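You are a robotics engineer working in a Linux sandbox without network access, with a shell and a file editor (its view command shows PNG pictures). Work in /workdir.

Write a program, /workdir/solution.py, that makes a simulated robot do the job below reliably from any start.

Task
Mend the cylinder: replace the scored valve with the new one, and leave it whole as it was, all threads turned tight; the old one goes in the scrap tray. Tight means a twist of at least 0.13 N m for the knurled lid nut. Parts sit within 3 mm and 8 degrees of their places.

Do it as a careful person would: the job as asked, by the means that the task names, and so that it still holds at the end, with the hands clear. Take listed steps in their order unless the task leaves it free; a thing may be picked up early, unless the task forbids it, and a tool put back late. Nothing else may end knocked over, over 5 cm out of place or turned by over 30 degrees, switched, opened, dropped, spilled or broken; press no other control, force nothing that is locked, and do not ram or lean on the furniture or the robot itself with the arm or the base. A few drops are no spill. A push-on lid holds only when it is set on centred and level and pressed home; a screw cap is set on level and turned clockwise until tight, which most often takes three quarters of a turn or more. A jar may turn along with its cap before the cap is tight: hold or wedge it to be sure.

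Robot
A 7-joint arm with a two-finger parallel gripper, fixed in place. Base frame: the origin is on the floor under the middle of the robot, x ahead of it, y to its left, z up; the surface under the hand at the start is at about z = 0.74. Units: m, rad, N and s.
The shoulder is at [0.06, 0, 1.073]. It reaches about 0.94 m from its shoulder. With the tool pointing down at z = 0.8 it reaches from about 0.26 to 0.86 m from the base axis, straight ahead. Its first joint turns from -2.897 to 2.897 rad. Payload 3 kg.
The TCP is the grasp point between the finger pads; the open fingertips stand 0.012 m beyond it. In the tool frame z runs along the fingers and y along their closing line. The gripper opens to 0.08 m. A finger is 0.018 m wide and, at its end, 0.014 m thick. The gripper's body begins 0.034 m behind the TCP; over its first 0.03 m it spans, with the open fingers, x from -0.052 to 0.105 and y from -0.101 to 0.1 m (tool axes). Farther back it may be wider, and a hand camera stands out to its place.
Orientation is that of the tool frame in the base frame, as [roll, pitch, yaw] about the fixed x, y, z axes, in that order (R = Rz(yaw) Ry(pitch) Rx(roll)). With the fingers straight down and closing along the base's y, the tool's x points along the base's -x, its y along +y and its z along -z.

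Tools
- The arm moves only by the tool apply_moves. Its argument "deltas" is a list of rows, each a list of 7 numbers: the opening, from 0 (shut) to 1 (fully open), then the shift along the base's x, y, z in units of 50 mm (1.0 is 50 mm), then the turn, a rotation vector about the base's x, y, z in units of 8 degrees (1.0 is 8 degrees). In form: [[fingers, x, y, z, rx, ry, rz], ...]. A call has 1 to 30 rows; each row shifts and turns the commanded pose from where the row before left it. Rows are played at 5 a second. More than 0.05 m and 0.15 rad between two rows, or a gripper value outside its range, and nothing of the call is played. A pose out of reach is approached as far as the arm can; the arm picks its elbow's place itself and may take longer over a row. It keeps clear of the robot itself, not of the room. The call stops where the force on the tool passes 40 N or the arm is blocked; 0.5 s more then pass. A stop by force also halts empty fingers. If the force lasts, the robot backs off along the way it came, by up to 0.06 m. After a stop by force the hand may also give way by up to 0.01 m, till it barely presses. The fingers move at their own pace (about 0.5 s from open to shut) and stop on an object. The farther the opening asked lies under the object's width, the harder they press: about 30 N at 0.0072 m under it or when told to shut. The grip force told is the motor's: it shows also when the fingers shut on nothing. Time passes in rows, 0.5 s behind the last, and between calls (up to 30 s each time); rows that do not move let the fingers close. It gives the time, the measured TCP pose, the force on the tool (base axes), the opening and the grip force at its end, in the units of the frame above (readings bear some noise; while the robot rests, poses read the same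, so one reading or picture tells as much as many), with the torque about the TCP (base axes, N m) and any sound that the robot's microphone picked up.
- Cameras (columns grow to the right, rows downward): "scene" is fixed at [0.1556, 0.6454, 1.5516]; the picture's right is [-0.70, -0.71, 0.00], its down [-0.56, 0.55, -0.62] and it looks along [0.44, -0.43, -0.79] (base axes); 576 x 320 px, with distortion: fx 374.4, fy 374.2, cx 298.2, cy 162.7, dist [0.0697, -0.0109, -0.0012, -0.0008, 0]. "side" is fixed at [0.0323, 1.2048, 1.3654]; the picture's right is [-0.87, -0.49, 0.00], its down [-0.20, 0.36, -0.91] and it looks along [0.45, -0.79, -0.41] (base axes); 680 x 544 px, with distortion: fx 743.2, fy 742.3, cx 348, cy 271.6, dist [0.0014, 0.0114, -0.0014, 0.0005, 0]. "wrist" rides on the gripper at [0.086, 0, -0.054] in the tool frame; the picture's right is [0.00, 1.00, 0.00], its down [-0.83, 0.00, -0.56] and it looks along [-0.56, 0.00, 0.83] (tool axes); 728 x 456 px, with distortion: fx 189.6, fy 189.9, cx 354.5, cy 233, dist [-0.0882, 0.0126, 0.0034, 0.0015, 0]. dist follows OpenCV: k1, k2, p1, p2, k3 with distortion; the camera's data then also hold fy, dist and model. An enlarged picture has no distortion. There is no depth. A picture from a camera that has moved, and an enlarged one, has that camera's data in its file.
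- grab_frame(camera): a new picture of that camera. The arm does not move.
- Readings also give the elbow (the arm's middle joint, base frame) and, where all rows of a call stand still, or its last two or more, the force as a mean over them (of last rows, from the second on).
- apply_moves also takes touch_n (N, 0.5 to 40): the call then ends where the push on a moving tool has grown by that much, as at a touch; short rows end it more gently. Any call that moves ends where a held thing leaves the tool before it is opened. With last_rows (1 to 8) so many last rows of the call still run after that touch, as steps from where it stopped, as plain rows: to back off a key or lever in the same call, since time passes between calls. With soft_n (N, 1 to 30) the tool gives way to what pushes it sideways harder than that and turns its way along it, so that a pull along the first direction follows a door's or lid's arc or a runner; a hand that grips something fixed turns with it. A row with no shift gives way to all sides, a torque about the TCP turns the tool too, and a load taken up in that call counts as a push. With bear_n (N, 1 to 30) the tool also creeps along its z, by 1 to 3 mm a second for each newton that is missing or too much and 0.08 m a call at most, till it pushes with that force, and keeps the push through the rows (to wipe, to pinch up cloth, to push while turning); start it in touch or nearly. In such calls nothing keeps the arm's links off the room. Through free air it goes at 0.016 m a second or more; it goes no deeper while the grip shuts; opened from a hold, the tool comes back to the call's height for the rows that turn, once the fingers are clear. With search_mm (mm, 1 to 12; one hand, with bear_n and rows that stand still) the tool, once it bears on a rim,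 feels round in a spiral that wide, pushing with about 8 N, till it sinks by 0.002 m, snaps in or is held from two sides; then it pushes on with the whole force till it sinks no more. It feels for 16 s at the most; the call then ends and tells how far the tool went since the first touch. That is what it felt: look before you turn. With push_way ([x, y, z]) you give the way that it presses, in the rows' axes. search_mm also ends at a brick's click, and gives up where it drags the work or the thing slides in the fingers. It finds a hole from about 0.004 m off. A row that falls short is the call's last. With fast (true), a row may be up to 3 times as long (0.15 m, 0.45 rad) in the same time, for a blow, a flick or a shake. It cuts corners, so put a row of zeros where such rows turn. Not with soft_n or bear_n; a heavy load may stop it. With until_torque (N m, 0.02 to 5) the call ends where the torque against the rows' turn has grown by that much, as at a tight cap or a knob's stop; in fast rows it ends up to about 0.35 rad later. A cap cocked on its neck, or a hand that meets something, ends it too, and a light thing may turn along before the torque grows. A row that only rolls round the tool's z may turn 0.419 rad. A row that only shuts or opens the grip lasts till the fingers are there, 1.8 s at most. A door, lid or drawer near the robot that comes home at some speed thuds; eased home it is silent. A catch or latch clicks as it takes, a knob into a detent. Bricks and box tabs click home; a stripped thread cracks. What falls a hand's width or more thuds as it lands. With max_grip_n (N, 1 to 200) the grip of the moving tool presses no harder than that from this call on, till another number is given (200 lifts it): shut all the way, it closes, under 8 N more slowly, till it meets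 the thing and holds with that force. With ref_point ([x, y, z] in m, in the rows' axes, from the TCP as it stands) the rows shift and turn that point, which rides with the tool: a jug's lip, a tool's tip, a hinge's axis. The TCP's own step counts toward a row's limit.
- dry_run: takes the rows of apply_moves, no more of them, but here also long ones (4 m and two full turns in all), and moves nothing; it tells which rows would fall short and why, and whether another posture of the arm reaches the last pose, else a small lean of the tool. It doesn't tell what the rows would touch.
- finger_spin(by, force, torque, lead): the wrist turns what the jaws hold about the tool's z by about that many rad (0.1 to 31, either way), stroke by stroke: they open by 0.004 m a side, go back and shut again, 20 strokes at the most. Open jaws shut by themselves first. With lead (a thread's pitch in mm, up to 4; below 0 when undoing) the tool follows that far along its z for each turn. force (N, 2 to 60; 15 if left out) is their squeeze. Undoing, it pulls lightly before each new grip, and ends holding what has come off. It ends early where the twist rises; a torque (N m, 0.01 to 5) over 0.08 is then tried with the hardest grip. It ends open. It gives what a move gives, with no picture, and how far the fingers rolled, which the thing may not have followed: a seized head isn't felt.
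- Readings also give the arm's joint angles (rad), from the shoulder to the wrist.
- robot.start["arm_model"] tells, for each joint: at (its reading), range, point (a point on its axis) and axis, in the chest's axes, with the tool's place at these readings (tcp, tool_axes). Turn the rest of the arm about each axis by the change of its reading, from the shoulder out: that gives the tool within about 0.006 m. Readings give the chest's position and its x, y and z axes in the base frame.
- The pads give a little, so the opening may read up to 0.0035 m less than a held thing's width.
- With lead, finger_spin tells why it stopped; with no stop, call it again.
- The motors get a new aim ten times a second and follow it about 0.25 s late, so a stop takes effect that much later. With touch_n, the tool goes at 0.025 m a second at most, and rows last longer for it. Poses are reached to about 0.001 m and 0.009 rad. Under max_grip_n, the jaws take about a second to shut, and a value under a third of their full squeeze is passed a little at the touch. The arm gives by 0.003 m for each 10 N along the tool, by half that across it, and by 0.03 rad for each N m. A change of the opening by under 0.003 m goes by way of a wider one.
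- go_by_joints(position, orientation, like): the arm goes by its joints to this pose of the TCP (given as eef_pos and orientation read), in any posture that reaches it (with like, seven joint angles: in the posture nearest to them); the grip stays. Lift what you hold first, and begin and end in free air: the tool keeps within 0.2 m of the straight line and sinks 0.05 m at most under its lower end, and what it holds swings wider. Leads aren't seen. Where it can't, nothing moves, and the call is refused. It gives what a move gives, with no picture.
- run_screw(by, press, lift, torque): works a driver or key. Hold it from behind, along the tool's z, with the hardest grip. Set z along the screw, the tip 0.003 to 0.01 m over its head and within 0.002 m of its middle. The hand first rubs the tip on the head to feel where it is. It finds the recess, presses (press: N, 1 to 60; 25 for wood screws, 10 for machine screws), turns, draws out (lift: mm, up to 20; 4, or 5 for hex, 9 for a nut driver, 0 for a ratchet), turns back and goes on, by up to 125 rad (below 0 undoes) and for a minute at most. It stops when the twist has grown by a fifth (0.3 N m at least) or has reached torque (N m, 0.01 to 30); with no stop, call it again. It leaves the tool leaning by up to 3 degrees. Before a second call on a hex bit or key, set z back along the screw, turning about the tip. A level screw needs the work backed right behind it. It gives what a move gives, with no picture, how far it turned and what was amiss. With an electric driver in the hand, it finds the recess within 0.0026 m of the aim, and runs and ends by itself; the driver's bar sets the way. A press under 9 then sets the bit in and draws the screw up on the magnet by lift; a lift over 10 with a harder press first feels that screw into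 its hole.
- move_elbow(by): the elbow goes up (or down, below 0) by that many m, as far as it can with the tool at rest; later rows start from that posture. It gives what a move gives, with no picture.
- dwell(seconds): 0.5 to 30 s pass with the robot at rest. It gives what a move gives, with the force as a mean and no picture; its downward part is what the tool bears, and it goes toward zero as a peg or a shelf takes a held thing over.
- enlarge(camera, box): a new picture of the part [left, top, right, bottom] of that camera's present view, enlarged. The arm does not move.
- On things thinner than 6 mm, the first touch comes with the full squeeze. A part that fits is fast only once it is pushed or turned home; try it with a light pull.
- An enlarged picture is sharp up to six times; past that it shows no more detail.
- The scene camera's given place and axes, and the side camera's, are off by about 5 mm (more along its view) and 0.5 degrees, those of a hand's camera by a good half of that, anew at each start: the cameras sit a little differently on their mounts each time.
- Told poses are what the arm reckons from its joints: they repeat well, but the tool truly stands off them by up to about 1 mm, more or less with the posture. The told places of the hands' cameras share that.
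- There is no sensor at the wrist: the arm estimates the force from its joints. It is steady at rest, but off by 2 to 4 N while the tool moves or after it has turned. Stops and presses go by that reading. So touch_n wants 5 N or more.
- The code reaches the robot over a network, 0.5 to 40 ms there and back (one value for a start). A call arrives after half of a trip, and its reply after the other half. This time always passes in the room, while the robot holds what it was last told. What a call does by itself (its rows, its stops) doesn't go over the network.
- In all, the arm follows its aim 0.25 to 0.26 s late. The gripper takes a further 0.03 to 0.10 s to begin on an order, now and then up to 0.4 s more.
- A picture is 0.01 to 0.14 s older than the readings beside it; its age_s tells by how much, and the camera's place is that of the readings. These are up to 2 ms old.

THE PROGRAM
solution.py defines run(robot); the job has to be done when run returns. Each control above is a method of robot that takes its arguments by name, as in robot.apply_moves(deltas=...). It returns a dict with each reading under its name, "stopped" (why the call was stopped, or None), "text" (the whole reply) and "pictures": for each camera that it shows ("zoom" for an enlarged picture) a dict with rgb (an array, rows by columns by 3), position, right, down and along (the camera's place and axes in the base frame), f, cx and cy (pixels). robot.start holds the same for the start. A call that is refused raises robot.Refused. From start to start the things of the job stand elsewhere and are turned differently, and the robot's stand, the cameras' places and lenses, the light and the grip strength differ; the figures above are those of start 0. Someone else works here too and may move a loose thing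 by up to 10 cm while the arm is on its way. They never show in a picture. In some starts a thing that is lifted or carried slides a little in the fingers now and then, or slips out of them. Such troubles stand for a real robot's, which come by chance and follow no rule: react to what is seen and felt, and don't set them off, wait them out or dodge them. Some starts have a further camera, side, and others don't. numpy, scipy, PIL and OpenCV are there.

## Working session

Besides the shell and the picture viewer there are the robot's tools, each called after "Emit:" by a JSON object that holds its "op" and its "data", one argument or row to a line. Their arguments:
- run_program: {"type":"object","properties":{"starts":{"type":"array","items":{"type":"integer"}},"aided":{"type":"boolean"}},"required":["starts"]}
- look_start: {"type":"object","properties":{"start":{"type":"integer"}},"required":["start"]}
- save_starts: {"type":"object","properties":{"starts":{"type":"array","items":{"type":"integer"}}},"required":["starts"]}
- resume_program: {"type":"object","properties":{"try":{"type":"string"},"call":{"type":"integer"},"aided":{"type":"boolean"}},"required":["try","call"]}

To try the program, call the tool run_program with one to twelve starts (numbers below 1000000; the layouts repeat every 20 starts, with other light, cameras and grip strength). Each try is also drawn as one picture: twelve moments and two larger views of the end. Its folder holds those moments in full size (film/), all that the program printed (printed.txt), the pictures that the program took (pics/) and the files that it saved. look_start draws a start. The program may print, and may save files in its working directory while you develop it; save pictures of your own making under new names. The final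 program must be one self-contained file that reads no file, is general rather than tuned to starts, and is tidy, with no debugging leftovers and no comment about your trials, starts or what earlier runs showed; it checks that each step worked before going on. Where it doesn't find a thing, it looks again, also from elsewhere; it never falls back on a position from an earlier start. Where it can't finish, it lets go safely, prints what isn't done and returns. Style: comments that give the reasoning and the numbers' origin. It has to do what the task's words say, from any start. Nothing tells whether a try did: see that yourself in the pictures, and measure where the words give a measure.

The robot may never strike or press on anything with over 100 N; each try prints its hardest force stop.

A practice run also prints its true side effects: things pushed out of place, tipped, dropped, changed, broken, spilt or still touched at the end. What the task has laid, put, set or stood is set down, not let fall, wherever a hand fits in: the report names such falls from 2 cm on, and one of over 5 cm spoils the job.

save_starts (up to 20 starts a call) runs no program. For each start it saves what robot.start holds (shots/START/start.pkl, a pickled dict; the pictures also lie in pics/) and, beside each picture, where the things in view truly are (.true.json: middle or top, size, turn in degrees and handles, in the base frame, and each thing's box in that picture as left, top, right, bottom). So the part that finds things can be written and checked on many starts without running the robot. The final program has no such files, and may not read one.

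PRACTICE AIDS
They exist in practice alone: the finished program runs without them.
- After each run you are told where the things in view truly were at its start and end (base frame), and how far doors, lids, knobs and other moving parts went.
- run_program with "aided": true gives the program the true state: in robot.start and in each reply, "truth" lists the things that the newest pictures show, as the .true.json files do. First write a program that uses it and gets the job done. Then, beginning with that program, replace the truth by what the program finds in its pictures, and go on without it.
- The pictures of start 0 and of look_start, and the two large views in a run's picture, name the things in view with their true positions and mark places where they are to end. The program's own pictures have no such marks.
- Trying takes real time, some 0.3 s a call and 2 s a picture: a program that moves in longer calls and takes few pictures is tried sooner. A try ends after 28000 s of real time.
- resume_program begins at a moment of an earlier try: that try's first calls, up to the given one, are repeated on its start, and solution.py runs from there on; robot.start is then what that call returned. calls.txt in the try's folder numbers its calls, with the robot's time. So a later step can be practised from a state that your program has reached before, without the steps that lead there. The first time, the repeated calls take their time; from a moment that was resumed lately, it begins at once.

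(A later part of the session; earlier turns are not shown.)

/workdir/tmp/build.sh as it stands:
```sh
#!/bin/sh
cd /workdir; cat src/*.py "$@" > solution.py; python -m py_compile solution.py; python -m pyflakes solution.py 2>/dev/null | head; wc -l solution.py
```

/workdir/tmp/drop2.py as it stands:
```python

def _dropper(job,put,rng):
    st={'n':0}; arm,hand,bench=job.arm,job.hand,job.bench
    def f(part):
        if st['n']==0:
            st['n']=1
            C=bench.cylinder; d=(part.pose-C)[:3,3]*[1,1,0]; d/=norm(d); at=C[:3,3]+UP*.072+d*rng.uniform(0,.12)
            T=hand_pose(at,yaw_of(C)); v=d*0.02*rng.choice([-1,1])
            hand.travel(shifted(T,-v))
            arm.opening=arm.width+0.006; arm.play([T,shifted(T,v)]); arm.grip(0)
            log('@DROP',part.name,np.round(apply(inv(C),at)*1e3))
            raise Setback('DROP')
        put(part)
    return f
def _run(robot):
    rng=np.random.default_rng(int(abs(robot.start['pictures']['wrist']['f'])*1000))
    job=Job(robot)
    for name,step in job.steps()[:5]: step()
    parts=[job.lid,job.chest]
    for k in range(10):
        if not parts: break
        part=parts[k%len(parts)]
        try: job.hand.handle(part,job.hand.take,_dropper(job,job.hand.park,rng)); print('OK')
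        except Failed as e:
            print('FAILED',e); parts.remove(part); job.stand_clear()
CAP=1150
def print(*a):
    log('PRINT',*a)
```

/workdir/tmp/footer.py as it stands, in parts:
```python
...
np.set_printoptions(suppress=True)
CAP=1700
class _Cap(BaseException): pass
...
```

```bash
cd /workdir && cat src/f_job.py
```

```text
# ---------------------------------------------------------------- handling parts

HOVER = 0.035                   # from this far above a grasp the camera sees the whole part
LEANS = np.radians([0, 15, -15, 30, -30, 44])   # farther, the camera or the box meets the bench
PITCH = 1.0                     # mm; the studs are M6
TIGHT = 0.13                    # N m, as asked
TURNS = 4                       # from where a nut catches its thread to where it meets the lid
THREAD = TURNS * PITCH * MM
NUT_OPENING = 0.031             # 6 mm to spare on either side of a nut


def upright_lean(hold):
    """The hand's lean at which a part, at hold in the tool's frame, stands upright."""
    return np.arctan2(hold[0, 2], -hold[2, 2])


def laying_lean(hold, part):
    """As much of upright_lean as the bench allows.

    Lid or chest on end keep the hand 38 mm up, so that it can lean 72 degrees. Gripped at
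    -30, they are then past their tipping point, and go on over when they are let go.
    """
    return np.clip(upright_lean(hold), LEANS.min(), LEANS.max() if part.is_small else 1.26)


def is_square(hold):
    """Whether a part held so can be fitted: within 10 degrees of upright, the jaws across it."""
    return norm(turn_between(hold, FINGERS_DOWN)) < np.radians(10)


def is_home(views, part):
    """Whether the views show the part at its pose, rather than high or propped on an edge.

    Parts that are home measure within 0.8 mm in height. A valve with one side on its
    frame leans by 6 degrees, or seems 1.7 mm high if it is taken to be upright.
    """
    starts = [part.pose @ pose(np.array(at) * MM)
              for at in itertools.product((0, 1.5, -1.5), (0, 1.5, -1.5), (0, 2, 4))]
    upright, free = (max((fit(views, part.shape, T, freedom) for T in starts), key=by_support)
                     for freedom in (UPRIGHT, FREE))
    T, share = free if free[1] > upright[1] + 0.07 else upright
    off = inv(part.pose) @ aligned(T, part.pose, part.shape.symmetry)
    return (share > 0.55 and norm(off[:2, 3]) < 0.0025 and abs(off[2, 3]) < 0.0013
            and norm(turn_between(np.eye(4), off)) < np.radians(4.5))


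class Hand:
    """Takes, carries and puts down the parts."""

    def __init__(self, arm, bench):
        self.arm, self.bench = arm, bench
        self.held = None
        self.hold = None                # the held part's pose in the tool's frame
        self.lay_flat = False           # whether it was gripped lying flat on bench or tray

    def is_clear(self, T, opening, part):
        """Whether the hand and wrist can come straight down to T, touching nothing but part."""
        spread = np.linspace(-0.1, 0.1, 6)
        wrist = wrist_point(T) + list(itertools.product(spread, spread, [-0.08]))
        return not self.bench.touches(np.vstack([apply(T, hand_skin(opening)), wrist]), part)

    def route(self, goal):
        """Up, across at the lowest height that clears everything, and down."""
        start = self.arm.aim
        if norm((goal - start)[:2, 3]) < 0.01 and norm(turn_between(start, goal)) < 0.2:
            return [goal]
        # A part that has slid to the fingertips hangs up to 0.03 m under the TCP.
        lowest = self.bench.cylinder[2, 3] + STUD_TOP + 0.034
        for z in np.linspace(lowest, self.bench.height + OVERVIEW, 7):
            up, over = (at_height(T, max(z, T[2, 3])) for T in (start, goal))
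            if all(self.is_clear(T, WIDEST, self.held) for T in self.arm.path(up, over, 0.02)):
                break
        return [up, over, goal]

    def travel(self, goal):
        for T in self.route(goal):
            self.arm.move(T, 0.025 if self.held else 0.04)

    def visit_cylinder(self, goal):
        """Goes to a pose over the cylinder and measures it from there."""
        bench = self.bench
        self.travel(goal)
        if self.held:
            self.check_hold()           # this also tells how much of the cylinder it hides
        if bench.sight_cylinder():
            return
        if self.held:
            self.park(self.held)
        if any(bench.sight_cylinder(0.12) for _ in bench.overviews(bench.cylinder[:3, 3])):
            raise Setback("the cylinder had to be found again")
        raise Failed("the cylinder is not to be seen")

    def can_go(self, T, opening, part):
        """The straight arm is 0.719 m from shoulder to wrist."""
        return (norm(wrist_point(T) - SHOULDER) < 0.716 and abs(wrist_turn(T)) < 2.75
                and self.is_clear(T, opening, part) and self.arm.reaches(self.route(T)))

    def grasps(self, part):
        """Ways to grip the part, as (cost, hand pose, opening); the square one costs least."""
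        T, size = part.pose, part.shape.size
        tumbled, on_side = lean_of(T) > 0.7, abs(T[2, 2]) < np.cos(0.7)
        half = T[2, 3] - apply(T, part.shape.points)[:, 2].min() if on_side else size[2] / 2
        slope = np.zeros(2) if on_side else -T[:2, 2] / T[2, 2]
        skews = [0, 0.4, -0.4] if part.is_small and not part.is_round else [0]
        for turn in np.radians(range(0, 360, 15 if part.is_round else 90)):
            side = T @ pose(turn=(0, 0, turn))
            crosswise = abs(np.sin(turn)) > 0.5 and not part.is_round
            width, roll = size[0 if crosswise else 1], np.arcsin(np.clip(side[2, 1], -1, 1))
            if abs(roll) > 0.5:
                continue
            asides = (0.25, -0.25) if crosswise and part.has_glands else (0, 0.25, -0.25)
            for lean, skew, slack, raised, aside in itertools.product(
                    LEANS, skews, (0.012, 0.005), (0, 0.003, 0.006), asides):
                gap = raised + (0.0017 if lean else part.tip_gap)
                opening = min(round(width + slack + abs(skew) * size[0] * 0.8, 3), WIDEST)
                yaw = heading(side) + skew          # shutting, the jaws turn a small box square
                shift = aside * size[0] * np.array([np.cos(yaw), np.sin(yaw)])
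                rise = gap - half + FINGERTIP * np.cos(lean) + PAD * abs(np.sin(lean))
                hand = hand_pose(T[:3, 3] + [*shift, rise + slope @ shift], yaw, lean, roll)
                hold = inv(hand) @ T
                if gap > 2 * half - 0.003 or abs(hold[0, 3]) > 0.45 * size[0]:
                    continue
                needed = upright_lean(hold)
                failures = sum(norm(turn_between(hand, bad)) < 0.3
                               and norm((hand - bad)[:3, 3]) < 0.01 for bad in part.bad_grasps)
                # Off the tool's axis, a part that is turned over would be let go in mid air.
                off_middle = 60 * abs(hold[0, 3]) if tumbled and part.is_small else abs(aside)
                cost = (3 * abs(needed - laying_lean(hold, part)) + crosswise + (abs(needed) > 0.15)
                        + 0.5 * abs(lean) + 3 * abs(skew) + 3 * abs(roll) + 80 * raised
                        - 30 * slack + off_middle + 1.5 * failures
                        + 0.05 * abs(wrap(yaw - yaw_of(self.bench.cylinder))))
                yield cost, hand, opening

    def choose_grasp(self, part):
        top = part.pose[:3, 3] + UP * part.shape.size[2] / 2
        for _, hand, opening in sorted(self.grasps(part), key=lambda grasp: grasp[0]):
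            eye = (hand @ self.arm.mount)[:3, 3] + UP * HOVER
            if not self.bench.hides(top, eye, part) and self.can_go(hand, opening, part):
                return hand, opening
        raise Failed(f"the hand cannot get at the {part.name} where it lies")

    def straddle(self, part):
        """Sets the open jaws round the part, after a last look that it is still there."""
        arm, planned = self.arm, part.pose
        hand, opening = self.choose_grasp(part)
        arm.opening = opening
        go = self.visit_cylinder if self.is_on_stud(part) else self.travel
        go(shifted(hand, UP * HOVER))
        if not self.bench.sight(part):
            raise Setback("it is no longer where it was")
        shift, turn = (part.pose - planned)[:3, 3], turn_between(planned, part.pose)
        if part.is_round:
            turn = np.cross(planned[:3, 2], part.pose[:3, 2])
        if norm(shift) > 0.005 or norm(turn) > 0.2 or lean_of(inv(planned) @ part.pose) > 0.2:
            raise Setback("it lies otherwise than it seemed to")
        hand = nudged(hand, [*shift, turn[2]], UPRIGHT)
        if not arm.feel(hand):
            arm.settle(hand)
        elif arm.tool[2, 3] < hand[2, 3] + 0.003:
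            arm.move(shifted(arm.aim, UP * MM))
        else:
            part.bad_grasps.append(hand)
            raise Setback("the fingers met something beside it")

    def is_on_stud(self, part):
        x, y, z = apply(inv(self.bench.cylinder), part.pose[:3, 3])
        return part.is_round and z > LID_TOP and norm(np.array(STUDS) * MM - (x, y)).min() < 0.004

    def unscrew(self):
        if "come off" not in self.arm.spin(-3 * TURNS, lead=-PITCH):
            raise Setback("it did not come off its stud")

    def run_down(self, nut):
        """Turns a nut that has been set on its stud down to the lid."""
        arm = self.arm
        rise = FINGERTIP + nut.tip_gap - nut.shape.size[2] / 2 + THREAD
        self.centre(hand_pose(apply(self.bench.cylinder @ nut.place, UP * rise), heading(arm.aim)))
        if "nothing" in arm.spin(TURNS + 0.5, lead=PITCH):
            raise Setback("it left the stud")

    def centre(self, goal):
        """Sets the open jaws round a nut's axis, as spinning wanders off it by a mm or two."""
        self.arm.grip(NUT_OPENING)
        self.arm.move(goal)
        self.arm.settle(goal)

    def stroke(self, angle, **stop):
        """Grips a nut, turns clockwise, lets go and turns back. True if the turn was stopped."""
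        arm, start = self.arm, self.arm.aim
        arm.grip(0)
        whole = arm.play([start @ pose(turn=UP * angle * k / 4) for k in (1, 2, 3, 4)], **stop)
        arm.grip(NUT_OPENING)
        arm.move(start)
        return not whole

    def tighten(self, nut):
        """Twists a nut that is down on the lid well past TIGHT, and feels that it resists.

        The pads slip at 0.005 N m for each N of grip, which a weak grip leaves just short of
        TIGHT. But slipping pads still draw the nut on by about 2 degrees a turn, and each
        degree adds 0.0075 N m, so that four such turns bring it to 0.18 N m or more.
        """
        arm = self.arm
        self.straddle(nut)
        axis = arm.tool
        arm.grip(0)
        twist = min(TIGHT + 0.01, 0.005 * arm.reading["grasp_force"])
        for _ in range(2):
            arm.spin(2)
            self.centre(axis)
        # The torque reading wanders by about 0.05 N m, so it takes three stops out of four.
        stops = sum(self.stroke(0.2, until_torque=twist) for _ in range(4))
        # Any stop by torque may turn the nut back a few degrees, so whole strokes come last.
        for _ in range(2):
            self.stroke(1.2)
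        self.back_off()
        if stops < 3:
            raise Setback("it was not felt to resist the twist")

    def take(self, part):
        arm = self.arm
        self.straddle(part)
        grasp = arm.aim
        self.hold = inv(arm.tool) @ part.pose
        if self.is_on_stud(part):
            self.unscrew()
        else:
            arm.grip(0)
        # The pads give, so the opening reads up to 3.5 mm under the width.
        if abs(part.shape.size[:2] - 0.001 - arm.width).min() > 0.003:
            part.bad_grasps.append(grasp)
            raise Setback("the jaws did not shut on it")
        # Shutting has centred the part and laid two of its sides against the pads.
        across = self.hold[1, :2]
        turn = np.arctan2(across[1], across[0])
        turn -= 0 if part.is_round else wrap(turn, np.pi / 2)
        side = self.hold[:3, :2] @ (np.cos(turn), np.sin(turn))
        self.hold = nudged(self.hold, [-self.hold[1, 3], *np.cross(side, (0, 1, 0))], (1, 3, 4, 5))
        self.held = part
        self.lay_flat = lean_of(part.pose) < 0.1 and part.pose[2, 3] < self.bench.height + 0.02
        if arm.feel(shifted(arm.aim, UP * max(part.entry, 0.02)), force=12):
            self.held = None
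            raise Setback("it is caught on something")
        self.check_hold()
        if self.grip_depth() < 0.004 and self.lay_flat:
            self.set_down(part, grasp)
            raise Setback("it slid to the fingertips")

    def grip_depth(self):
        return FINGERTIP - apply(self.hold, self.held.shape.points)[:, 2].min()

    def check_hold(self):
        """Measures how the part sits in the jaws; it may have slid down or swung in them."""
        part, shape = self.held, self.held.shape
        view = self.arm.look((self.arm.tool @ self.hold)[:3, 3], 1.3 * shape.radius + 0.005)
        tool = self.arm.tool
        axes = tool[:3, :3]

        def best_fit(freedom, swings=(0,), alongs=(0,)):
            best = None, 0
            drops = (0, 0.6, -0.6, -2, *range(2, 15, 2))
            for swing, along, drop in itertools.product(swings, alongs, drops):
                guess = nudged(tool @ self.hold, (along, swing), (0, 4), axes)
                T, seen = fit([view], shape, shifted(guess, -UP * drop * MM), freedom, axes=axes)
                if seen > best[1] + 0.01 and abs(apply(inv(tool), T[:3, 3])[1]) < 0.003:
                    best = T, seen
            return best

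        # Along the line of sight a free fit is 1 to 2 mm unsure, so a plain slide is believed
        # unless the free fit is clearly the better one.
        slid, free = best_fit((1, 2, 5)), best_fit(FREE)
        if max(slid[1], free[1]) < 0.75:
            free = best_fit(FREE, (0, 0.3, -0.3, 0.6, -0.6), (0, 0.004, -0.004))
        best, share = free if free[1] > slid[1] + 0.045 else slid
        if share < SURE:
            raise Setback("it is not to be seen between the fingers")
        if part.is_round:
            # The pads keep its axis square to the closing line; a picture shows that less well.
            best = nudged(best, np.cross(best[:3, 2], -tool[:3, 1]) * (best[:3, 2] @ tool[:3, 1]),
                          (3, 4, 5))
        part.pose = best
        self.hold = aligned(inv(tool) @ best, FINGERS_DOWN, shape.symmetry)

    def laying_pose(self, part, spots):
        """The hand's pose to lay the held part, as upright as may be, on the first free spot."""
        lean = laying_lean(self.hold, part)
        opening = round(self.arm.width + 0.012, 3)
        forward = yaw_of(self.bench.cylinder)
        for spot, turn in itertools.product(spots, (0, -1, 1)):
            hand = hand_pose((0, 0, 0), forward + turn * np.pi / 2, lean)
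            points = apply(hand @ self.hold, part.shape.points)
            foot = min(points[:, 2].min(), apply(hand, hand_skin(opening))[:, 2].min() - MM)
            hand = shifted(hand, spot - np.r_[points[:, :2].mean(0), foot])
            again = hand_pose(spot + UP * (FINGERTIP + part.tip_gap), forward)
            if self.is_clear(again, opening, part) and self.can_go(hand, opening, part):
                return hand
        raise Failed(f"there is no room to lay the {part.name} down")

    def let_go(self):
        self.held.pose, self.held = self.arm.tool @ self.hold, None
        self.arm.grip(self.arm.width + 0.012)

    def back_off(self):
        self.arm.move(shifted(self.arm.aim, UP * HOVER), 0.015)

    def set_down(self, part, hand):
        """Lowers the part until it is felt to stand, and only then lets go."""
        self.travel(shifted(hand, UP * 0.025))
        for _ in range(3):
            # The force reading drifts in motion, so a stop in mid air is not yet a touch.
            before = self.arm.tool[2, 3]
            touched = self.arm.feel(shifted(hand, -UP * 0.006))
            if not touched or self.arm.tool[2, 3] < hand[2, 3] + 0.002 \
                    or before - self.arm.tool[2, 3] < 0.002:
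                break
        self.let_go()
        self.back_off()
        if lean_of(part.pose) < 0.6:
            part.pose = level(part.pose[:3, 3], yaw_of(part.pose))
        if not self.bench.sight(part):
            self.bench.find(part)

    def park(self, part):
        """Lays the part on bare bench before the cylinder, with room for the fingers round it."""
        bench = self.bench
        room = part.shape.radius + 0.025
        spots = bench.spots[bench.room > room] - UP * MM
        for other in bench.parts:
            if other is not part:
                apart = norm(spots[:, :2] - other.pose[:2, 3])
                spots = spots[apart > room + other.shape.radius + 0.015]
        handy = apply(bench.fixtures[BENCH], (0, 0.14, 0))
        self.set_down(part, self.laying_pose(part, spots[np.argsort(norm(spots - handy))]))
        if lean_of(part.pose) > 0.1:
            raise Setback("it does not stand upright yet")

    def seat(self, part, proud=0.0):
        """Lowers the part into its place on the cylinder, or to proud above it, and lets go."""
        arm, bench = self.arm, self.bench

        def above(height, offset=(0, 0)):
            if not (self.lay_flat and is_square(self.hold)):
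                raise Setback("it needs a new grip before it can be fitted")
            return bench.cylinder @ pose((*offset, height)) @ part.place @ inv(self.hold)

        def is_within(height):
            return arm.tool[2, 3] < above(proud + height)[2, 3]

        self.visit_cylinder(above(part.entry + 0.02))
        # If it stands on an edge, try again round the aim, a little more than the play away.
        ring = [MM * np.array([np.cos(a), np.sin(a)]) for a in np.radians([0, 180, 90, 270])]
        for offset in [(0, 0), (0, 0), *ring]:
            for _ in range(2):
                arm.feel(above(part.entry, offset), force=10)
                before = self.hold
                self.check_hold()
                if norm((self.hold - before)[:3, 3]) < 0.0015:
                    break
            arm.settle(above(part.entry, offset))
            arm.feel(shifted(arm.aim, -UP * (part.entry - proud + 0.004)))
            # The lowest edge to stand on is the valve's frame, 2.5 mm high. Bearing on one
            # stud would twist a big part out of the jaws, so only small ones feel their way.
            if is_within(0.0008) or (not part.is_small or arm.feel_round()) and is_within(0.002):
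                return self.let_go()
        arm.feel(above(part.entry + 0.01), force=12)
        raise Setback("it does not go down into its place")

    def inspect(self, part):
        """Checks that the part is home; it takes two views to tell 'high' from 'aside'."""
        bench = self.bench
        C, views = bench.cylinder, []
        part.pose = C @ part.place
        self.back_off()
        for turn in (0, -np.pi / 2):
            self.travel(hand_pose(apply(C, UP * 0.08), yaw_of(C) + turn))
            view = bench.look(apply(C, UP * 0.02), 0.05)
            # Where the part leaves the cylinder in view, that takes the arm's own error out.
            if part.is_small and (seen := bench.cylinder_in(view, 0.01)) is not None:
                view.camera = C @ inv(seen) @ view.camera
            views.append(view.without(part.shape))
        if not is_home(views, part):
            raise Setback("it does not sit in its place")

    def recover(self, part):
        """After a setback: frees the hand and finds out where the part is."""
        arm = self.arm
        if self.held and arm.width > 0.005:
            return self.park(part)
        if self.held:
            part.pose, self.held = arm.tool @ self.hold, None
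        arm.grip(max(arm.opening, arm.width + 0.008))
        arm.move(at_height(arm.aim, max(arm.aim[2, 3], part.pose[2, 3] + HOVER)), 0.015)
        arm.grip(WIDEST)
        if not self.bench.sight(part):
            self.bench.find(part)

    def handle(self, part, *actions):
        """Does the actions to the part one after another, starting over after each setback."""
        for attempt in range(12):
            try:
                if attempt:
                    self.recover(part)
                for action in actions:
                    action(part)
                return
            except Setback as setback:
                print(f"The {part.name}: {setback}.")
        raise Failed(f"the {part.name} met with one setback after another")


# ---------------------------------------------------------------- the job

class Job:
    def __init__(self, robot):
        # Fingertips stay 1.3 mm or more off what a part lies on, and off the valve's frame.
        self.nuts = [Part("nut", nut_shape(), (*stud, 32.5), 2, 13, brass=True) for stud in STUDS]
        self.lid = Part("lid", lid_shape(), (0, 0, 22), 1.3, 21)
        self.chest = Part("chest", chest_shape(), (0, 0, 9), 2.5, 39, has_glands=True)
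        self.old = Part("scored valve", valve_shape(), (0, 0, 7.5), 4, 6, brass=False)
        self.new = Part("new valve", valve_shape(), (0, 0, 7.5), 4, 6, brass=True)
        self.arm = Arm(robot)
        self.bench = Bench(self.arm, [*self.nuts, self.lid, self.chest, self.old, self.new])
        self.hand = Hand(self.arm, self.bench)

    def steps(self):
        hand = self.hand

        def step(part, *actions):
            return functools.partial(hand.handle, part, *actions)

        return [("find the things", self.look_round),
                *(("take a nut off", step(nut, hand.take, hand.park)) for nut in self.nuts),
                ("take the lid off", step(self.lid, hand.take, hand.park)),
                ("take the chest off", step(self.chest, hand.take, hand.park)),
                ("scrap the scored valve", step(self.old, hand.take, self.scrap)),
                ("fit the new valve", step(self.new, hand.take, hand.seat, hand.inspect)),
                ("fit the chest", step(self.chest, hand.take, hand.seat, hand.inspect)),
                ("fit the lid", step(self.lid, hand.take, hand.seat, hand.inspect)),
                *(("screw a nut on", step(nut, hand.take, self.screw_on)) for nut in self.nuts),
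                *(("tighten a nut", step(nut, hand.tighten)) for nut in self.nuts),
                ("check the scrap tray", self.check_scrap)]

    def look_round(self):
        self.bench.measure_cylinder()
        for part in (*self.nuts, self.lid, self.chest, self.old):
            part.pose = self.bench.cylinder @ part.place
        self.bench.survey()
        self.bench.find(self.new)

    def go_to_scrap_tray(self):
        """Goes to where the tray was and looks for it, until it is found under the hand."""
        bench = self.bench
        for _ in range(4):
            was = bench.fixtures[SCRAP_TRAY][:3, 3]
            self.hand.travel(hand_pose(was + UP * 0.1, yaw_of(bench.cylinder)))
            tray = bench.find_scrap_tray(was)
            if norm(tray[:3, 3] - was) < 0.015:
                return tray
        raise Failed("the scrap tray does not stay put")

    def is_scrapped(self, tray):
        """All of the valve is inside the rim, and it lies on the tray's floor."""
        points = apply(inv(tray) @ self.old.pose, self.old.shape.points)
        inside = np.all(abs(points[:, :2]) < SCRAP_TRAY.size[:2] / 2)
        return inside and abs(points[:, 2].min()) < 0.004

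    def scrap(self, valve):
        tray = self.go_to_scrap_tray()
        self.hand.check_hold()
        spots = apply(tray, [(0, 0, 0), (0.02, 0, 0), (-0.02, 0, 0)])
        self.hand.set_down(valve, self.hand.laying_pose(valve, spots))
        if not self.is_scrapped(self.go_to_scrap_tray()):
            raise Setback("it is not in the scrap tray")

    def check_scrap(self):
        tray = self.go_to_scrap_tray()
        if not self.bench.sight(self.old):
            self.bench.find(self.old)
        if not self.is_scrapped(tray):
            self.hand.handle(self.old, self.hand.take, self.scrap)

    def screw_on(self, nut):
        self.hand.seat(nut, proud=THREAD)
        self.hand.run_down(nut)
        self.hand.inspect(nut)

    def stand_clear(self):
        """Lays down whatever is still held, and takes the open hand up and away."""
        if self.hand.held and self.arm.width > 0.005:
            self.hand.park(self.hand.held)
        self.arm.grip(max(self.arm.opening, self.arm.width + 0.008))
        self.arm.move(at_height(self.arm.aim, self.bench.height + OVERVIEW))


def run(robot):
    job = Job(robot)
    steps = job.steps()
    troubles = (Failed, Setback, robot.Refused)
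    try:
        while steps:
            steps[0][1]()
            steps.pop(0)
        print("The new valve is in, both nuts are tight and the old valve is in the scrap tray.")
    except troubles as trouble:
        print(f"Stopped, as {trouble}. Not done: {'; '.join(name for name, _ in steps)}.")
    try:
        job.stand_clear()
    except troubles as trouble:
        print(f"The hand could not stand clear, as {trouble}.")
```

```bash
cd /workdir && sed -i 's/^CAP=1700/CAP=2300/' tmp/footer.py && sed -i "s/rng=np.random.default_rng(int(abs(robot.start\['pictures'\]\['wrist'\]\['f'\])\*1000))/rng=np.random.default_rng(int(abs(robot.start['pictures']['scene']['position'][0])*1e5+abs(robot.start['eef_pos'][1])*1e4))/" tmp/drop1.py tmp/drop2.py && grep -n default_rng tmp/drop*.py && tmp/build.sh tmp/footer.py
```

```text
tmp/drop1.py:32:    rng=np.random.default_rng(int(abs(robot.start['pictures']['scene']['position'][0])*1e5+abs(robot.start['eef_pos'][1])*1e4))
tmp/drop2.py:16:    rng=np.random.default_rng(int(abs(robot.start['pictures']['scene']['position'][0])*1e5+abs(robot.start['eef_pos'][1])*1e4))
1633 solution.py
```

Emit:
{"op": "run_program", "data": {
  "starts": [24,40,41,42,43,45,46,47,48,49,50,51],
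  "aided": true
}}

```text
start 24: the program ran to its end; ended at 1444 s after 586 calls; force stops 0; side effects: none; picture: runs/022_start24/film.png
truly, at the start (base frame, m): new valve middle [0.603, 0.393, 0.747], turned 49.0 degrees; green valve chest middle [0.705, 0.345, 0.811], turned -90.0 degrees; valve chest lid middle [0.705, 0.345, 0.824], turned -90.0 degrees; knurled lid nut middle [0.72, 0.316, 0.834], turned -90.0 degrees; knurled lid nut middle [0.69, 0.374, 0.834], turned -90.0 degrees; scrap tray top [0.738, 0.133, 0.744], turned -100.0 degrees
truly, at the end (base frame, m): new valve middle [0.702, 0.345, 0.809], turned -91.0 degrees; green valve chest middle [0.703, 0.344, 0.811], turned -90.0 degrees; valve chest lid middle [0.703, 0.345, 0.824], turned -91.0 degrees; knurled lid nut middle [0.718, 0.315, 0.834], turned 56.0 degrees; knurled lid nut middle [0.688, 0.374, 0.834], turned -120.0 degrees; scored valve middle [0.738, 0.128, 0.751], turned -91.0 degrees; scrap tray top [0.738, 0.133, 0.744], turned -100.0 degrees; scrap tray middle [0.738, 0.133, 0.746], turned -100.0 degrees; valve chest leaflet middle [0.982, 0.21, 0.873], turned -77.0 degrees; lagged steam cylinder middle [0.703, 0.345, 0.789], turned -91.0 degrees
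The lid: it slipped out of the fingers.
The new valve: it needs a new grip before it can be fitted.
The nut: it was not felt to resist the twist.
The new valve is in, both nuts are tight and the old valve is in the scrap tray.

start 40: the program ran to its end; ended at 331 s after 227 calls; force stops 0; side effects: none; picture: runs/022_start40/film.png
truly, at the start (base frame, m): new valve middle [0.591, 0.543, 0.751], turned -131.0 degrees; green valve chest middle [0.605, 0.345, 0.811], turned -90.0 degrees; valve chest lid middle [0.605, 0.345, 0.824], turned -90.0 degrees; knurled lid nut middle [0.62, 0.316, 0.834], turned -90.0 degrees; knurled lid nut middle [0.59, 0.374, 0.834], turned -90.0 degrees; scrap tray top [0.582, 0.105, 0.744], turned -99.0 degrees; scrap tray middle [0.582, 0.105, 0.746], turned -99.0 degrees
truly, at the end (base frame, m): new valve middle [0.591, 0.543, 0.751], turned -131.0 degrees; green valve chest middle [0.605, 0.345, 0.811], turned -90.0 degrees; valve chest lid middle [0.605, 0.345, 0.824], turned -90.0 degrees; knurled lid nut middle [0.62, 0.316, 0.834], turned -90.0 degrees; knurled lid nut middle [0.59, 0.374, 0.834], turned -90.0 degrees; scrap tray top [0.582, 0.105, 0.744], turned -99.0 degrees; lagged steam cylinder middle [0.605, 0.345, 0.789], turned -90.0 degrees; scrap tray middle [0.582, 0.105, 0.746], turned -99.0 degrees; valve chest leaflet middle [0.922, 0.235, 0.873], turned -91.0 degrees; shallow blue tray middle [0.619, 0.592, 0.746], turned -89.0 degrees
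The nut: the fingers met something beside it.
The nut: the fingers met something beside it.
The nut: the fingers met something beside it.
The nut: the fingers met something beside it.
The nut: the fingers met something beside it.
The nut: the fingers met something beside it.
The nut: the fingers met something beside it.
The nut: the fingers met something beside it.
The nut: the fingers met something beside it.
The nut: the fingers met something beside it.
The nut: the fingers met something beside it.
The nut: the fingers met something beside it.
Stopped, as the nut met with one setback after another. Not done: take a nut off; take a nut off; take the lid off; take the chest off; scrap the scored valve; fit the new valve; fit the chest; fit the lid; screw a nut on; screw a nut on; tighten a nut; tighten a nut; check the scrap tray.

start 41: the program ran to its end; ended at 1283 s after 548 calls; force stops 0; side effects: none; picture: runs/022_start41/film.png
truly, at the start (base frame, m): new valve middle [0.619, 0.662, 0.753], turned 35.0 degrees; green valve chest middle [0.605, 0.395, 0.811], turned -90.0 degrees; valve chest lid middle [0.605, 0.395, 0.824], turned -90.0 degrees; knurled lid nut middle [0.62, 0.366, 0.834], turned -90.0 degrees; knurled lid nut middle [0.59, 0.424, 0.834], turned -90.0 degrees; scrap tray top [0.644, 0.193, 0.744], turned -91.0 degrees; lagged steam cylinder middle [0.605, 0.395, 0.789], turned -90.0 degrees
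truly, at the end (base frame, m): new valve middle [0.603, 0.395, 0.809], turned -90.0 degrees; green valve chest middle [0.604, 0.395, 0.811], turned -90.0 degrees; valve chest lid middle [0.604, 0.396, 0.824], turned -90.0 degrees; knurled lid nut middle [0.619, 0.366, 0.834], turned -137.0 degrees; knurled lid nut middle [0.588, 0.424, 0.834], turned -123.0 degrees; scored valve middle [0.643, 0.189, 0.751], turned -90.0 degrees; scrap tray top [0.644, 0.193, 0.744], turned -91.0 degrees; scrap tray middle [0.644, 0.193, 0.746], turned -91.0 degrees; lagged steam cylinder middle [0.604, 0.395, 0.789], turned -90.0 degrees; valve chest leaflet middle [0.923, 0.268, 0.873], turned -91.0 degrees
The new valve: it needs a new grip before it can be fitted.
The chest: it slipped out of the fingers.
The new valve is in, both nuts are tight and the old valve is in the scrap tray.

start 42: the program ran to its end; ended at 1310 s after 575 calls; force stops 0; side effects: none; picture: runs/022_start42/film.png
truly, at the start (base frame, m): new valve middle [0.614, 0.282, 0.747], turned 12.0 degrees; green valve chest middle [0.605, 0.395, 0.811], turned -90.0 degrees; valve chest lid middle [0.605, 0.395, 0.824], turned -90.0 degrees; knurled lid nut middle [0.62, 0.366, 0.834], turned -90.0 degrees; knurled lid nut middle [0.59, 0.424, 0.834], turned -90.0 degrees; scrap tray top [0.621, 0.183, 0.744], turned -95.0 degrees; lagged steam cylinder middle [0.605, 0.395, 0.789], turned -90.0 degrees
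truly, at the end (base frame, m): new valve middle [0.605, 0.395, 0.809], turned -90.0 degrees; green valve chest middle [0.605, 0.395, 0.811], turned -90.0 degrees; valve chest lid middle [0.605, 0.395, 0.824], turned -90.0 degrees; knurled lid nut middle [0.62, 0.366, 0.834], turned -117.0 degrees; knurled lid nut middle [0.59, 0.424, 0.834], turned -116.0 degrees; scored valve middle [0.623, 0.18, 0.751], turned -90.0 degrees; scrap tray top [0.621, 0.183, 0.744], turned -95.0 degrees; scrap tray middle [0.621, 0.183, 0.746], turned -95.0 degrees; valve chest leaflet middle [0.893, 0.252, 0.873], turned -85.0 degrees; lagged steam cylinder middle [0.605, 0.395, 0.789], turned -90.0 degrees
The new valve: it needs a new grip before it can be fitted.
The new valve: it slipped out of the fingers.
The new valve: it needs a new grip before it can be fitted.
The lid: it slipped out of the fingers.
The new valve is in, both nuts are tight and the old valve is in the scrap tray.

start 43: the program ran to its end; ended at 1271 s after 555 calls; force stops 0; side effects: none; picture: runs/022_start43/film.png
truly, at the start (base frame, m): new valve middle [0.543, 0.554, 0.751], turned -23.0 degrees; green valve chest middle [0.605, 0.345, 0.811], turned -90.0 degrees; valve chest lid middle [0.605, 0.345, 0.824], turned -90.0 degrees; knurled lid nut middle [0.62, 0.316, 0.834], turned -90.0 degrees; knurled lid nut middle [0.59, 0.374, 0.834], turned -90.0 degrees; scrap tray top [0.59, 0.158, 0.744], turned -71.0 degrees; lagged steam cylinder middle [0.605, 0.345, 0.789], turned -90.0 degrees; scrap tray middle [0.59, 0.158, 0.746], turned -71.0 degrees
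truly, at the end (base frame, m): new valve middle [0.603, 0.345, 0.809], turned -90.0 degrees; green valve chest middle [0.604, 0.344, 0.811], turned -90.0 degrees; valve chest lid middle [0.604, 0.344, 0.824], turned -91.0 degrees; knurled lid nut middle [0.618, 0.315, 0.834], turned -125.0 degrees; knurled lid nut middle [0.589, 0.373, 0.834], turned -127.0 degrees; scored valve middle [0.59, 0.157, 0.751], turned -90.0 degrees; scrap tray top [0.59, 0.158, 0.744], turned -71.0 degrees; scrap tray middle [0.59, 0.158, 0.746], turned -71.0 degrees; lagged steam cylinder middle [0.603, 0.344, 0.789], turned -90.0 degrees; valve chest leaflet middle [0.903, 0.241, 0.873], turned -92.0 degrees
The new valve: it lies otherwise than it seemed to.
The new valve: the fingers met something beside it.
The new valve: the fingers met something beside it.
The chest: it slipped out of the fingers.
The new valve is in, both nuts are tight and the old valve is in the scrap tray.

start 45: the program ran to its end; ended at 1447 s after 609 calls; force stops 0; side effects: none; picture: runs/022_start45/film.png
truly, at the start (base frame, m): new valve middle [0.524, 0.152, 0.747], turned -71.0 degrees; green valve chest middle [0.655, 0.295, 0.811], turned -90.0 degrees; valve chest lid middle [0.655, 0.295, 0.824], turned -90.0 degrees; knurled lid nut middle [0.67, 0.266, 0.834], turned -90.0 degrees; knurled lid nut middle [0.64, 0.324, 0.834], turned -90.0 degrees; scrap tray top [0.627, 0.057, 0.744], turned -85.0 degrees
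truly, at the end (base frame, m): new valve middle [0.651, 0.295, 0.809], turned -90.0 degrees; green valve chest middle [0.651, 0.295, 0.811], turned -90.0 degrees; valve chest lid middle [0.652, 0.295, 0.824], turned -91.0 degrees; knurled lid nut middle [0.666, 0.266, 0.834], turned -117.0 degrees; knurled lid nut middle [0.637, 0.324, 0.834], turned -119.0 degrees; scored valve middle [0.628, 0.054, 0.751], turned -90.0 degrees; scrap tray top [0.627, 0.057, 0.744], turned -85.0 degrees; scrap tray middle [0.627, 0.057, 0.746], turned -85.0 degrees; lagged steam cylinder middle [0.652, 0.295, 0.789], turned -90.0 degrees; valve chest leaflet middle [0.938, 0.184, 0.873], turned -99.0 degrees
The nut: it was not felt to resist the twist.
The new valve is in, both nuts are tight and the old valve is in the scrap tray.

start 46: the program ran to its end; ended at 1248 s after 501 calls; force stops 0; side effects: none; picture: runs/022_start46/film.png
truly, at the start (base frame, m): new valve middle [0.68, -0.386, 0.747], turned 51.0 degrees; green valve chest middle [0.601, -0.255, 0.811], turned -135.0 degrees; valve chest lid middle [0.601, -0.255, 0.824], turned -135.0 degrees; knurled lid nut middle [0.591, -0.286, 0.834], turned -135.0 degrees; knurled lid nut middle [0.611, -0.223, 0.834], turned -135.0 degrees; scrap tray top [0.454, -0.413, 0.744], turned -156.0 degrees; lagged steam cylinder middle [0.601, -0.255, 0.789], turned -135.0 degrees; scrap tray middle [0.454, -0.413, 0.746], turned -156.0 degrees; shallow blue tray middle [0.782, -0.099, 0.746], turned -135.0 degrees
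truly, at the end (base frame, m): new valve middle [0.599, -0.253, 0.809], turned 45.0 degrees; green valve chest middle [0.599, -0.254, 0.811], turned -135.0 degrees; valve chest lid middle [0.6, -0.253, 0.824], turned -136.0 degrees; knurled lid nut middle [0.589, -0.285, 0.834], turned -166.0 degrees; knurled lid nut middle [0.61, -0.223, 0.834], turned 18.0 degrees; scored valve middle [0.45, -0.415, 0.751], turned -135.0 degrees; scrap tray top [0.454, -0.413, 0.744], turned -156.0 degrees; scrap tray middle [0.454, -0.413, 0.746], turned -156.0 degrees; lagged steam cylinder middle [0.599, -0.254, 0.789], turned -135.0 degrees; valve chest leaflet middle [0.726, -0.546, 0.873], turned -133.0 degrees
The new valve: it needs a new grip before it can be fitted.
The new valve is in, both nuts are tight and the old valve is in the scrap tray.

start 47: the program ran to its end; ended at 1536 s after 685 calls; force stops 0; side effects: none; picture: runs/022_start47/film.png
truly, at the start (base frame, m): new valve middle [0.661, 0.559, 0.751], turned -86.0 degrees; green valve chest middle [0.655, 0.295, 0.811], turned -90.0 degrees; valve chest lid middle [0.655, 0.295, 0.824], turned -90.0 degrees; knurled lid nut middle [0.67, 0.266, 0.834], turned -90.0 degrees; knurled lid nut middle [0.64, 0.324, 0.834], turned -90.0 degrees; scrap tray top [0.628, 0.038, 0.744], turned -56.0 degrees; lagged steam cylinder middle [0.655, 0.295, 0.789], turned -90.0 degrees
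truly, at the end (base frame, m): new valve middle [0.652, 0.295, 0.809], turned -91.0 degrees; green valve chest middle [0.652, 0.294, 0.811], turned -91.0 degrees; valve chest lid middle [0.652, 0.294, 0.824], turned -91.0 degrees; knurled lid nut middle [0.667, 0.265, 0.834], turned -130.0 degrees; knurled lid nut middle [0.637, 0.324, 0.834], turned -169.0 degrees; scored valve middle [0.631, 0.034, 0.751], turned -90.0 degrees; scrap tray top [0.628, 0.038, 0.744], turned -56.0 degrees; scrap tray middle [0.628, 0.038, 0.746], turned -56.0 degrees; lagged steam cylinder middle [0.652, 0.294, 0.789], turned -91.0 degrees; valve chest leaflet middle [0.933, 0.147, 0.873], turned -82.0 degrees
The nut: it slipped out of the fingers.
The nut: it does not stand upright yet.
The nut: it slipped out of the fingers.
The nut: it does not stand upright yet.
The new valve: it needs a new grip before it can be fitted.
The chest: it slipped out of the fingers.
The nut: it was not felt to resist the twist.
The new valve is in, both nuts are tight and the old valve is in the scrap tray.

start 48: the program ran to its end; ended at 1190 s after 471 calls; force stops 0; side effects: none; picture: runs/022_start48/film.png
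truly, at the start (base frame, m): new valve middle [0.599, 0.417, 0.747], turned -13.0 degrees; green valve chest middle [0.705, 0.345, 0.811], turned -90.0 degrees; valve chest lid middle [0.705, 0.345, 0.824], turned -90.0 degrees; knurled lid nut middle [0.72, 0.316, 0.834], turned -90.0 degrees; knurled lid nut middle [0.69, 0.374, 0.834], turned -90.0 degrees; scrap tray top [0.677, 0.137, 0.744], turned -102.0 degrees
truly, at the end (base frame, m): new valve middle [0.704, 0.345, 0.809], turned 90.0 degrees; green valve chest middle [0.704, 0.345, 0.811], turned -90.0 degrees; valve chest lid middle [0.705, 0.344, 0.824], turned -90.0 degrees; knurled lid nut middle [0.719, 0.316, 0.834], turned -116.0 degrees; knurled lid nut middle [0.689, 0.374, 0.834], turned -119.0 degrees; scored valve middle [0.681, 0.135, 0.751], turned -90.0 degrees; scrap tray top [0.677, 0.137, 0.744], turned -102.0 degrees; scrap tray middle [0.677, 0.137, 0.746], turned -102.0 degrees; lagged steam cylinder middle [0.704, 0.345, 0.789], turned -90.0 degrees; valve chest leaflet middle [0.983, 0.198, 0.873], turned -97.0 degrees
The new valve is in, both nuts are tight and the old valve is in the scrap tray.

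start 49: the program ran to its end; ended at 1140 s after 482 calls; force stops 0; side effects: none; picture: runs/022_start49/film.png
truly, at the start (base frame, m): new valve middle [0.59, 0.508, 0.751], turned 5.0 degrees; green valve chest middle [0.655, 0.295, 0.811], turned -90.0 degrees; valve chest lid middle [0.655, 0.295, 0.824], turned -90.0 degrees; knurled lid nut middle [0.67, 0.266, 0.834], turned -90.0 degrees; knurled lid nut middle [0.64, 0.324, 0.834], turned -90.0 degrees; scrap tray top [0.641, 0.111, 0.744], turned -104.0 degrees; scrap tray middle [0.641, 0.111, 0.746], turned -104.0 degrees
truly, at the end (base frame, m): new valve middle [0.654, 0.295, 0.809], turned 91.0 degrees; green valve chest middle [0.654, 0.294, 0.811], turned -90.0 degrees; valve chest lid middle [0.654, 0.294, 0.824], turned -90.0 degrees; knurled lid nut middle [0.669, 0.266, 0.834], turned -118.0 degrees; knurled lid nut middle [0.639, 0.323, 0.834], turned -120.0 degrees; scored valve middle [0.641, 0.105, 0.751], turned -90.0 degrees; scrap tray top [0.641, 0.111, 0.744], turned -104.0 degrees; scrap tray middle [0.641, 0.111, 0.746], turned -104.0 degrees; lagged steam cylinder middle [0.654, 0.295, 0.789], turned -90.0 degrees; valve chest leaflet middle [0.976, 0.178, 0.873], turned -91.0 degrees
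The new valve is in, both nuts are tight and the old valve is in the scrap tray.

start 50: the program ran to its end; ended at 1223 s after 483 calls; force stops 0; side effects: none; picture: runs/022_start50/film.png
truly, at the start (base frame, m): new valve middle [0.648, 0.263, 0.747], turned -123.0 degrees; green valve chest middle [0.605, 0.395, 0.811], turned -90.0 degrees; valve chest lid middle [0.605, 0.395, 0.824], turned -90.0 degrees; knurled lid nut middle [0.62, 0.366, 0.834], turned -90.0 degrees; knurled lid nut middle [0.59, 0.424, 0.834], turned -90.0 degrees; scrap tray top [0.583, 0.146, 0.744], turned -108.0 degrees
truly, at the end (base frame, m): new valve middle [0.605, 0.395, 0.809], turned -90.0 degrees; green valve chest middle [0.605, 0.394, 0.811], turned -90.0 degrees; valve chest lid middle [0.605, 0.395, 0.824], turned -90.0 degrees; knurled lid nut middle [0.619, 0.366, 0.834], turned -124.0 degrees; knurled lid nut middle [0.589, 0.424, 0.834], turned -128.0 degrees; scored valve middle [0.583, 0.144, 0.751], turned -90.0 degrees; scrap tray top [0.583, 0.146, 0.744], turned -108.0 degrees; scrap tray middle [0.583, 0.146, 0.746], turned -108.0 degrees; lagged steam cylinder middle [0.604, 0.395, 0.789], turned -90.0 degrees; valve chest leaflet middle [0.913, 0.254, 0.873], turned -88.0 degrees
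The new valve is in, both nuts are tight and the old valve is in the scrap tray.

start 51: the program ran to its end; ended at 1377 s after 615 calls; force stops 0; side effects: none; picture: runs/022_start51/film.png
truly, at the start (base frame, m): new valve middle [0.694, 0.576, 0.751], turned -124.0 degrees; green valve chest middle [0.705, 0.395, 0.811], turned -90.0 degrees; valve chest lid middle [0.705, 0.395, 0.824], turned -90.0 degrees; knurled lid nut middle [0.72, 0.366, 0.834], turned -90.0 degrees; knurled lid nut middle [0.69, 0.424, 0.834], turned -90.0 degrees; scrap tray top [0.684, 0.154, 0.744], turned -100.0 degrees
truly, at the end (base frame, m): new valve middle [0.704, 0.395, 0.809], turned 90.0 degrees; green valve chest middle [0.704, 0.395, 0.811], turned -91.0 degrees; valve chest lid middle [0.704, 0.395, 0.824], turned -91.0 degrees; knurled lid nut middle [0.719, 0.366, 0.834], turned -127.0 degrees; knurled lid nut middle [0.689, 0.424, 0.834], turned -124.0 degrees; scored valve middle [0.684, 0.151, 0.751], turned -90.0 degrees; scrap tray top [0.684, 0.154, 0.744], turned -100.0 degrees; scrap tray middle [0.684, 0.154, 0.746], turned -100.0 degrees; lagged steam cylinder middle [0.704, 0.395, 0.789], turned -90.0 degrees; valve chest leaflet middle [1.004, 0.256, 0.873], turned -91.0 degrees
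The nut: it slipped out of the fingers.
The new valve: it needs a new grip before it can be fitted.
The lid: it does not go down into its place.
The new valve is in, both nuts are tight and the old valve is in the scrap tray.
```

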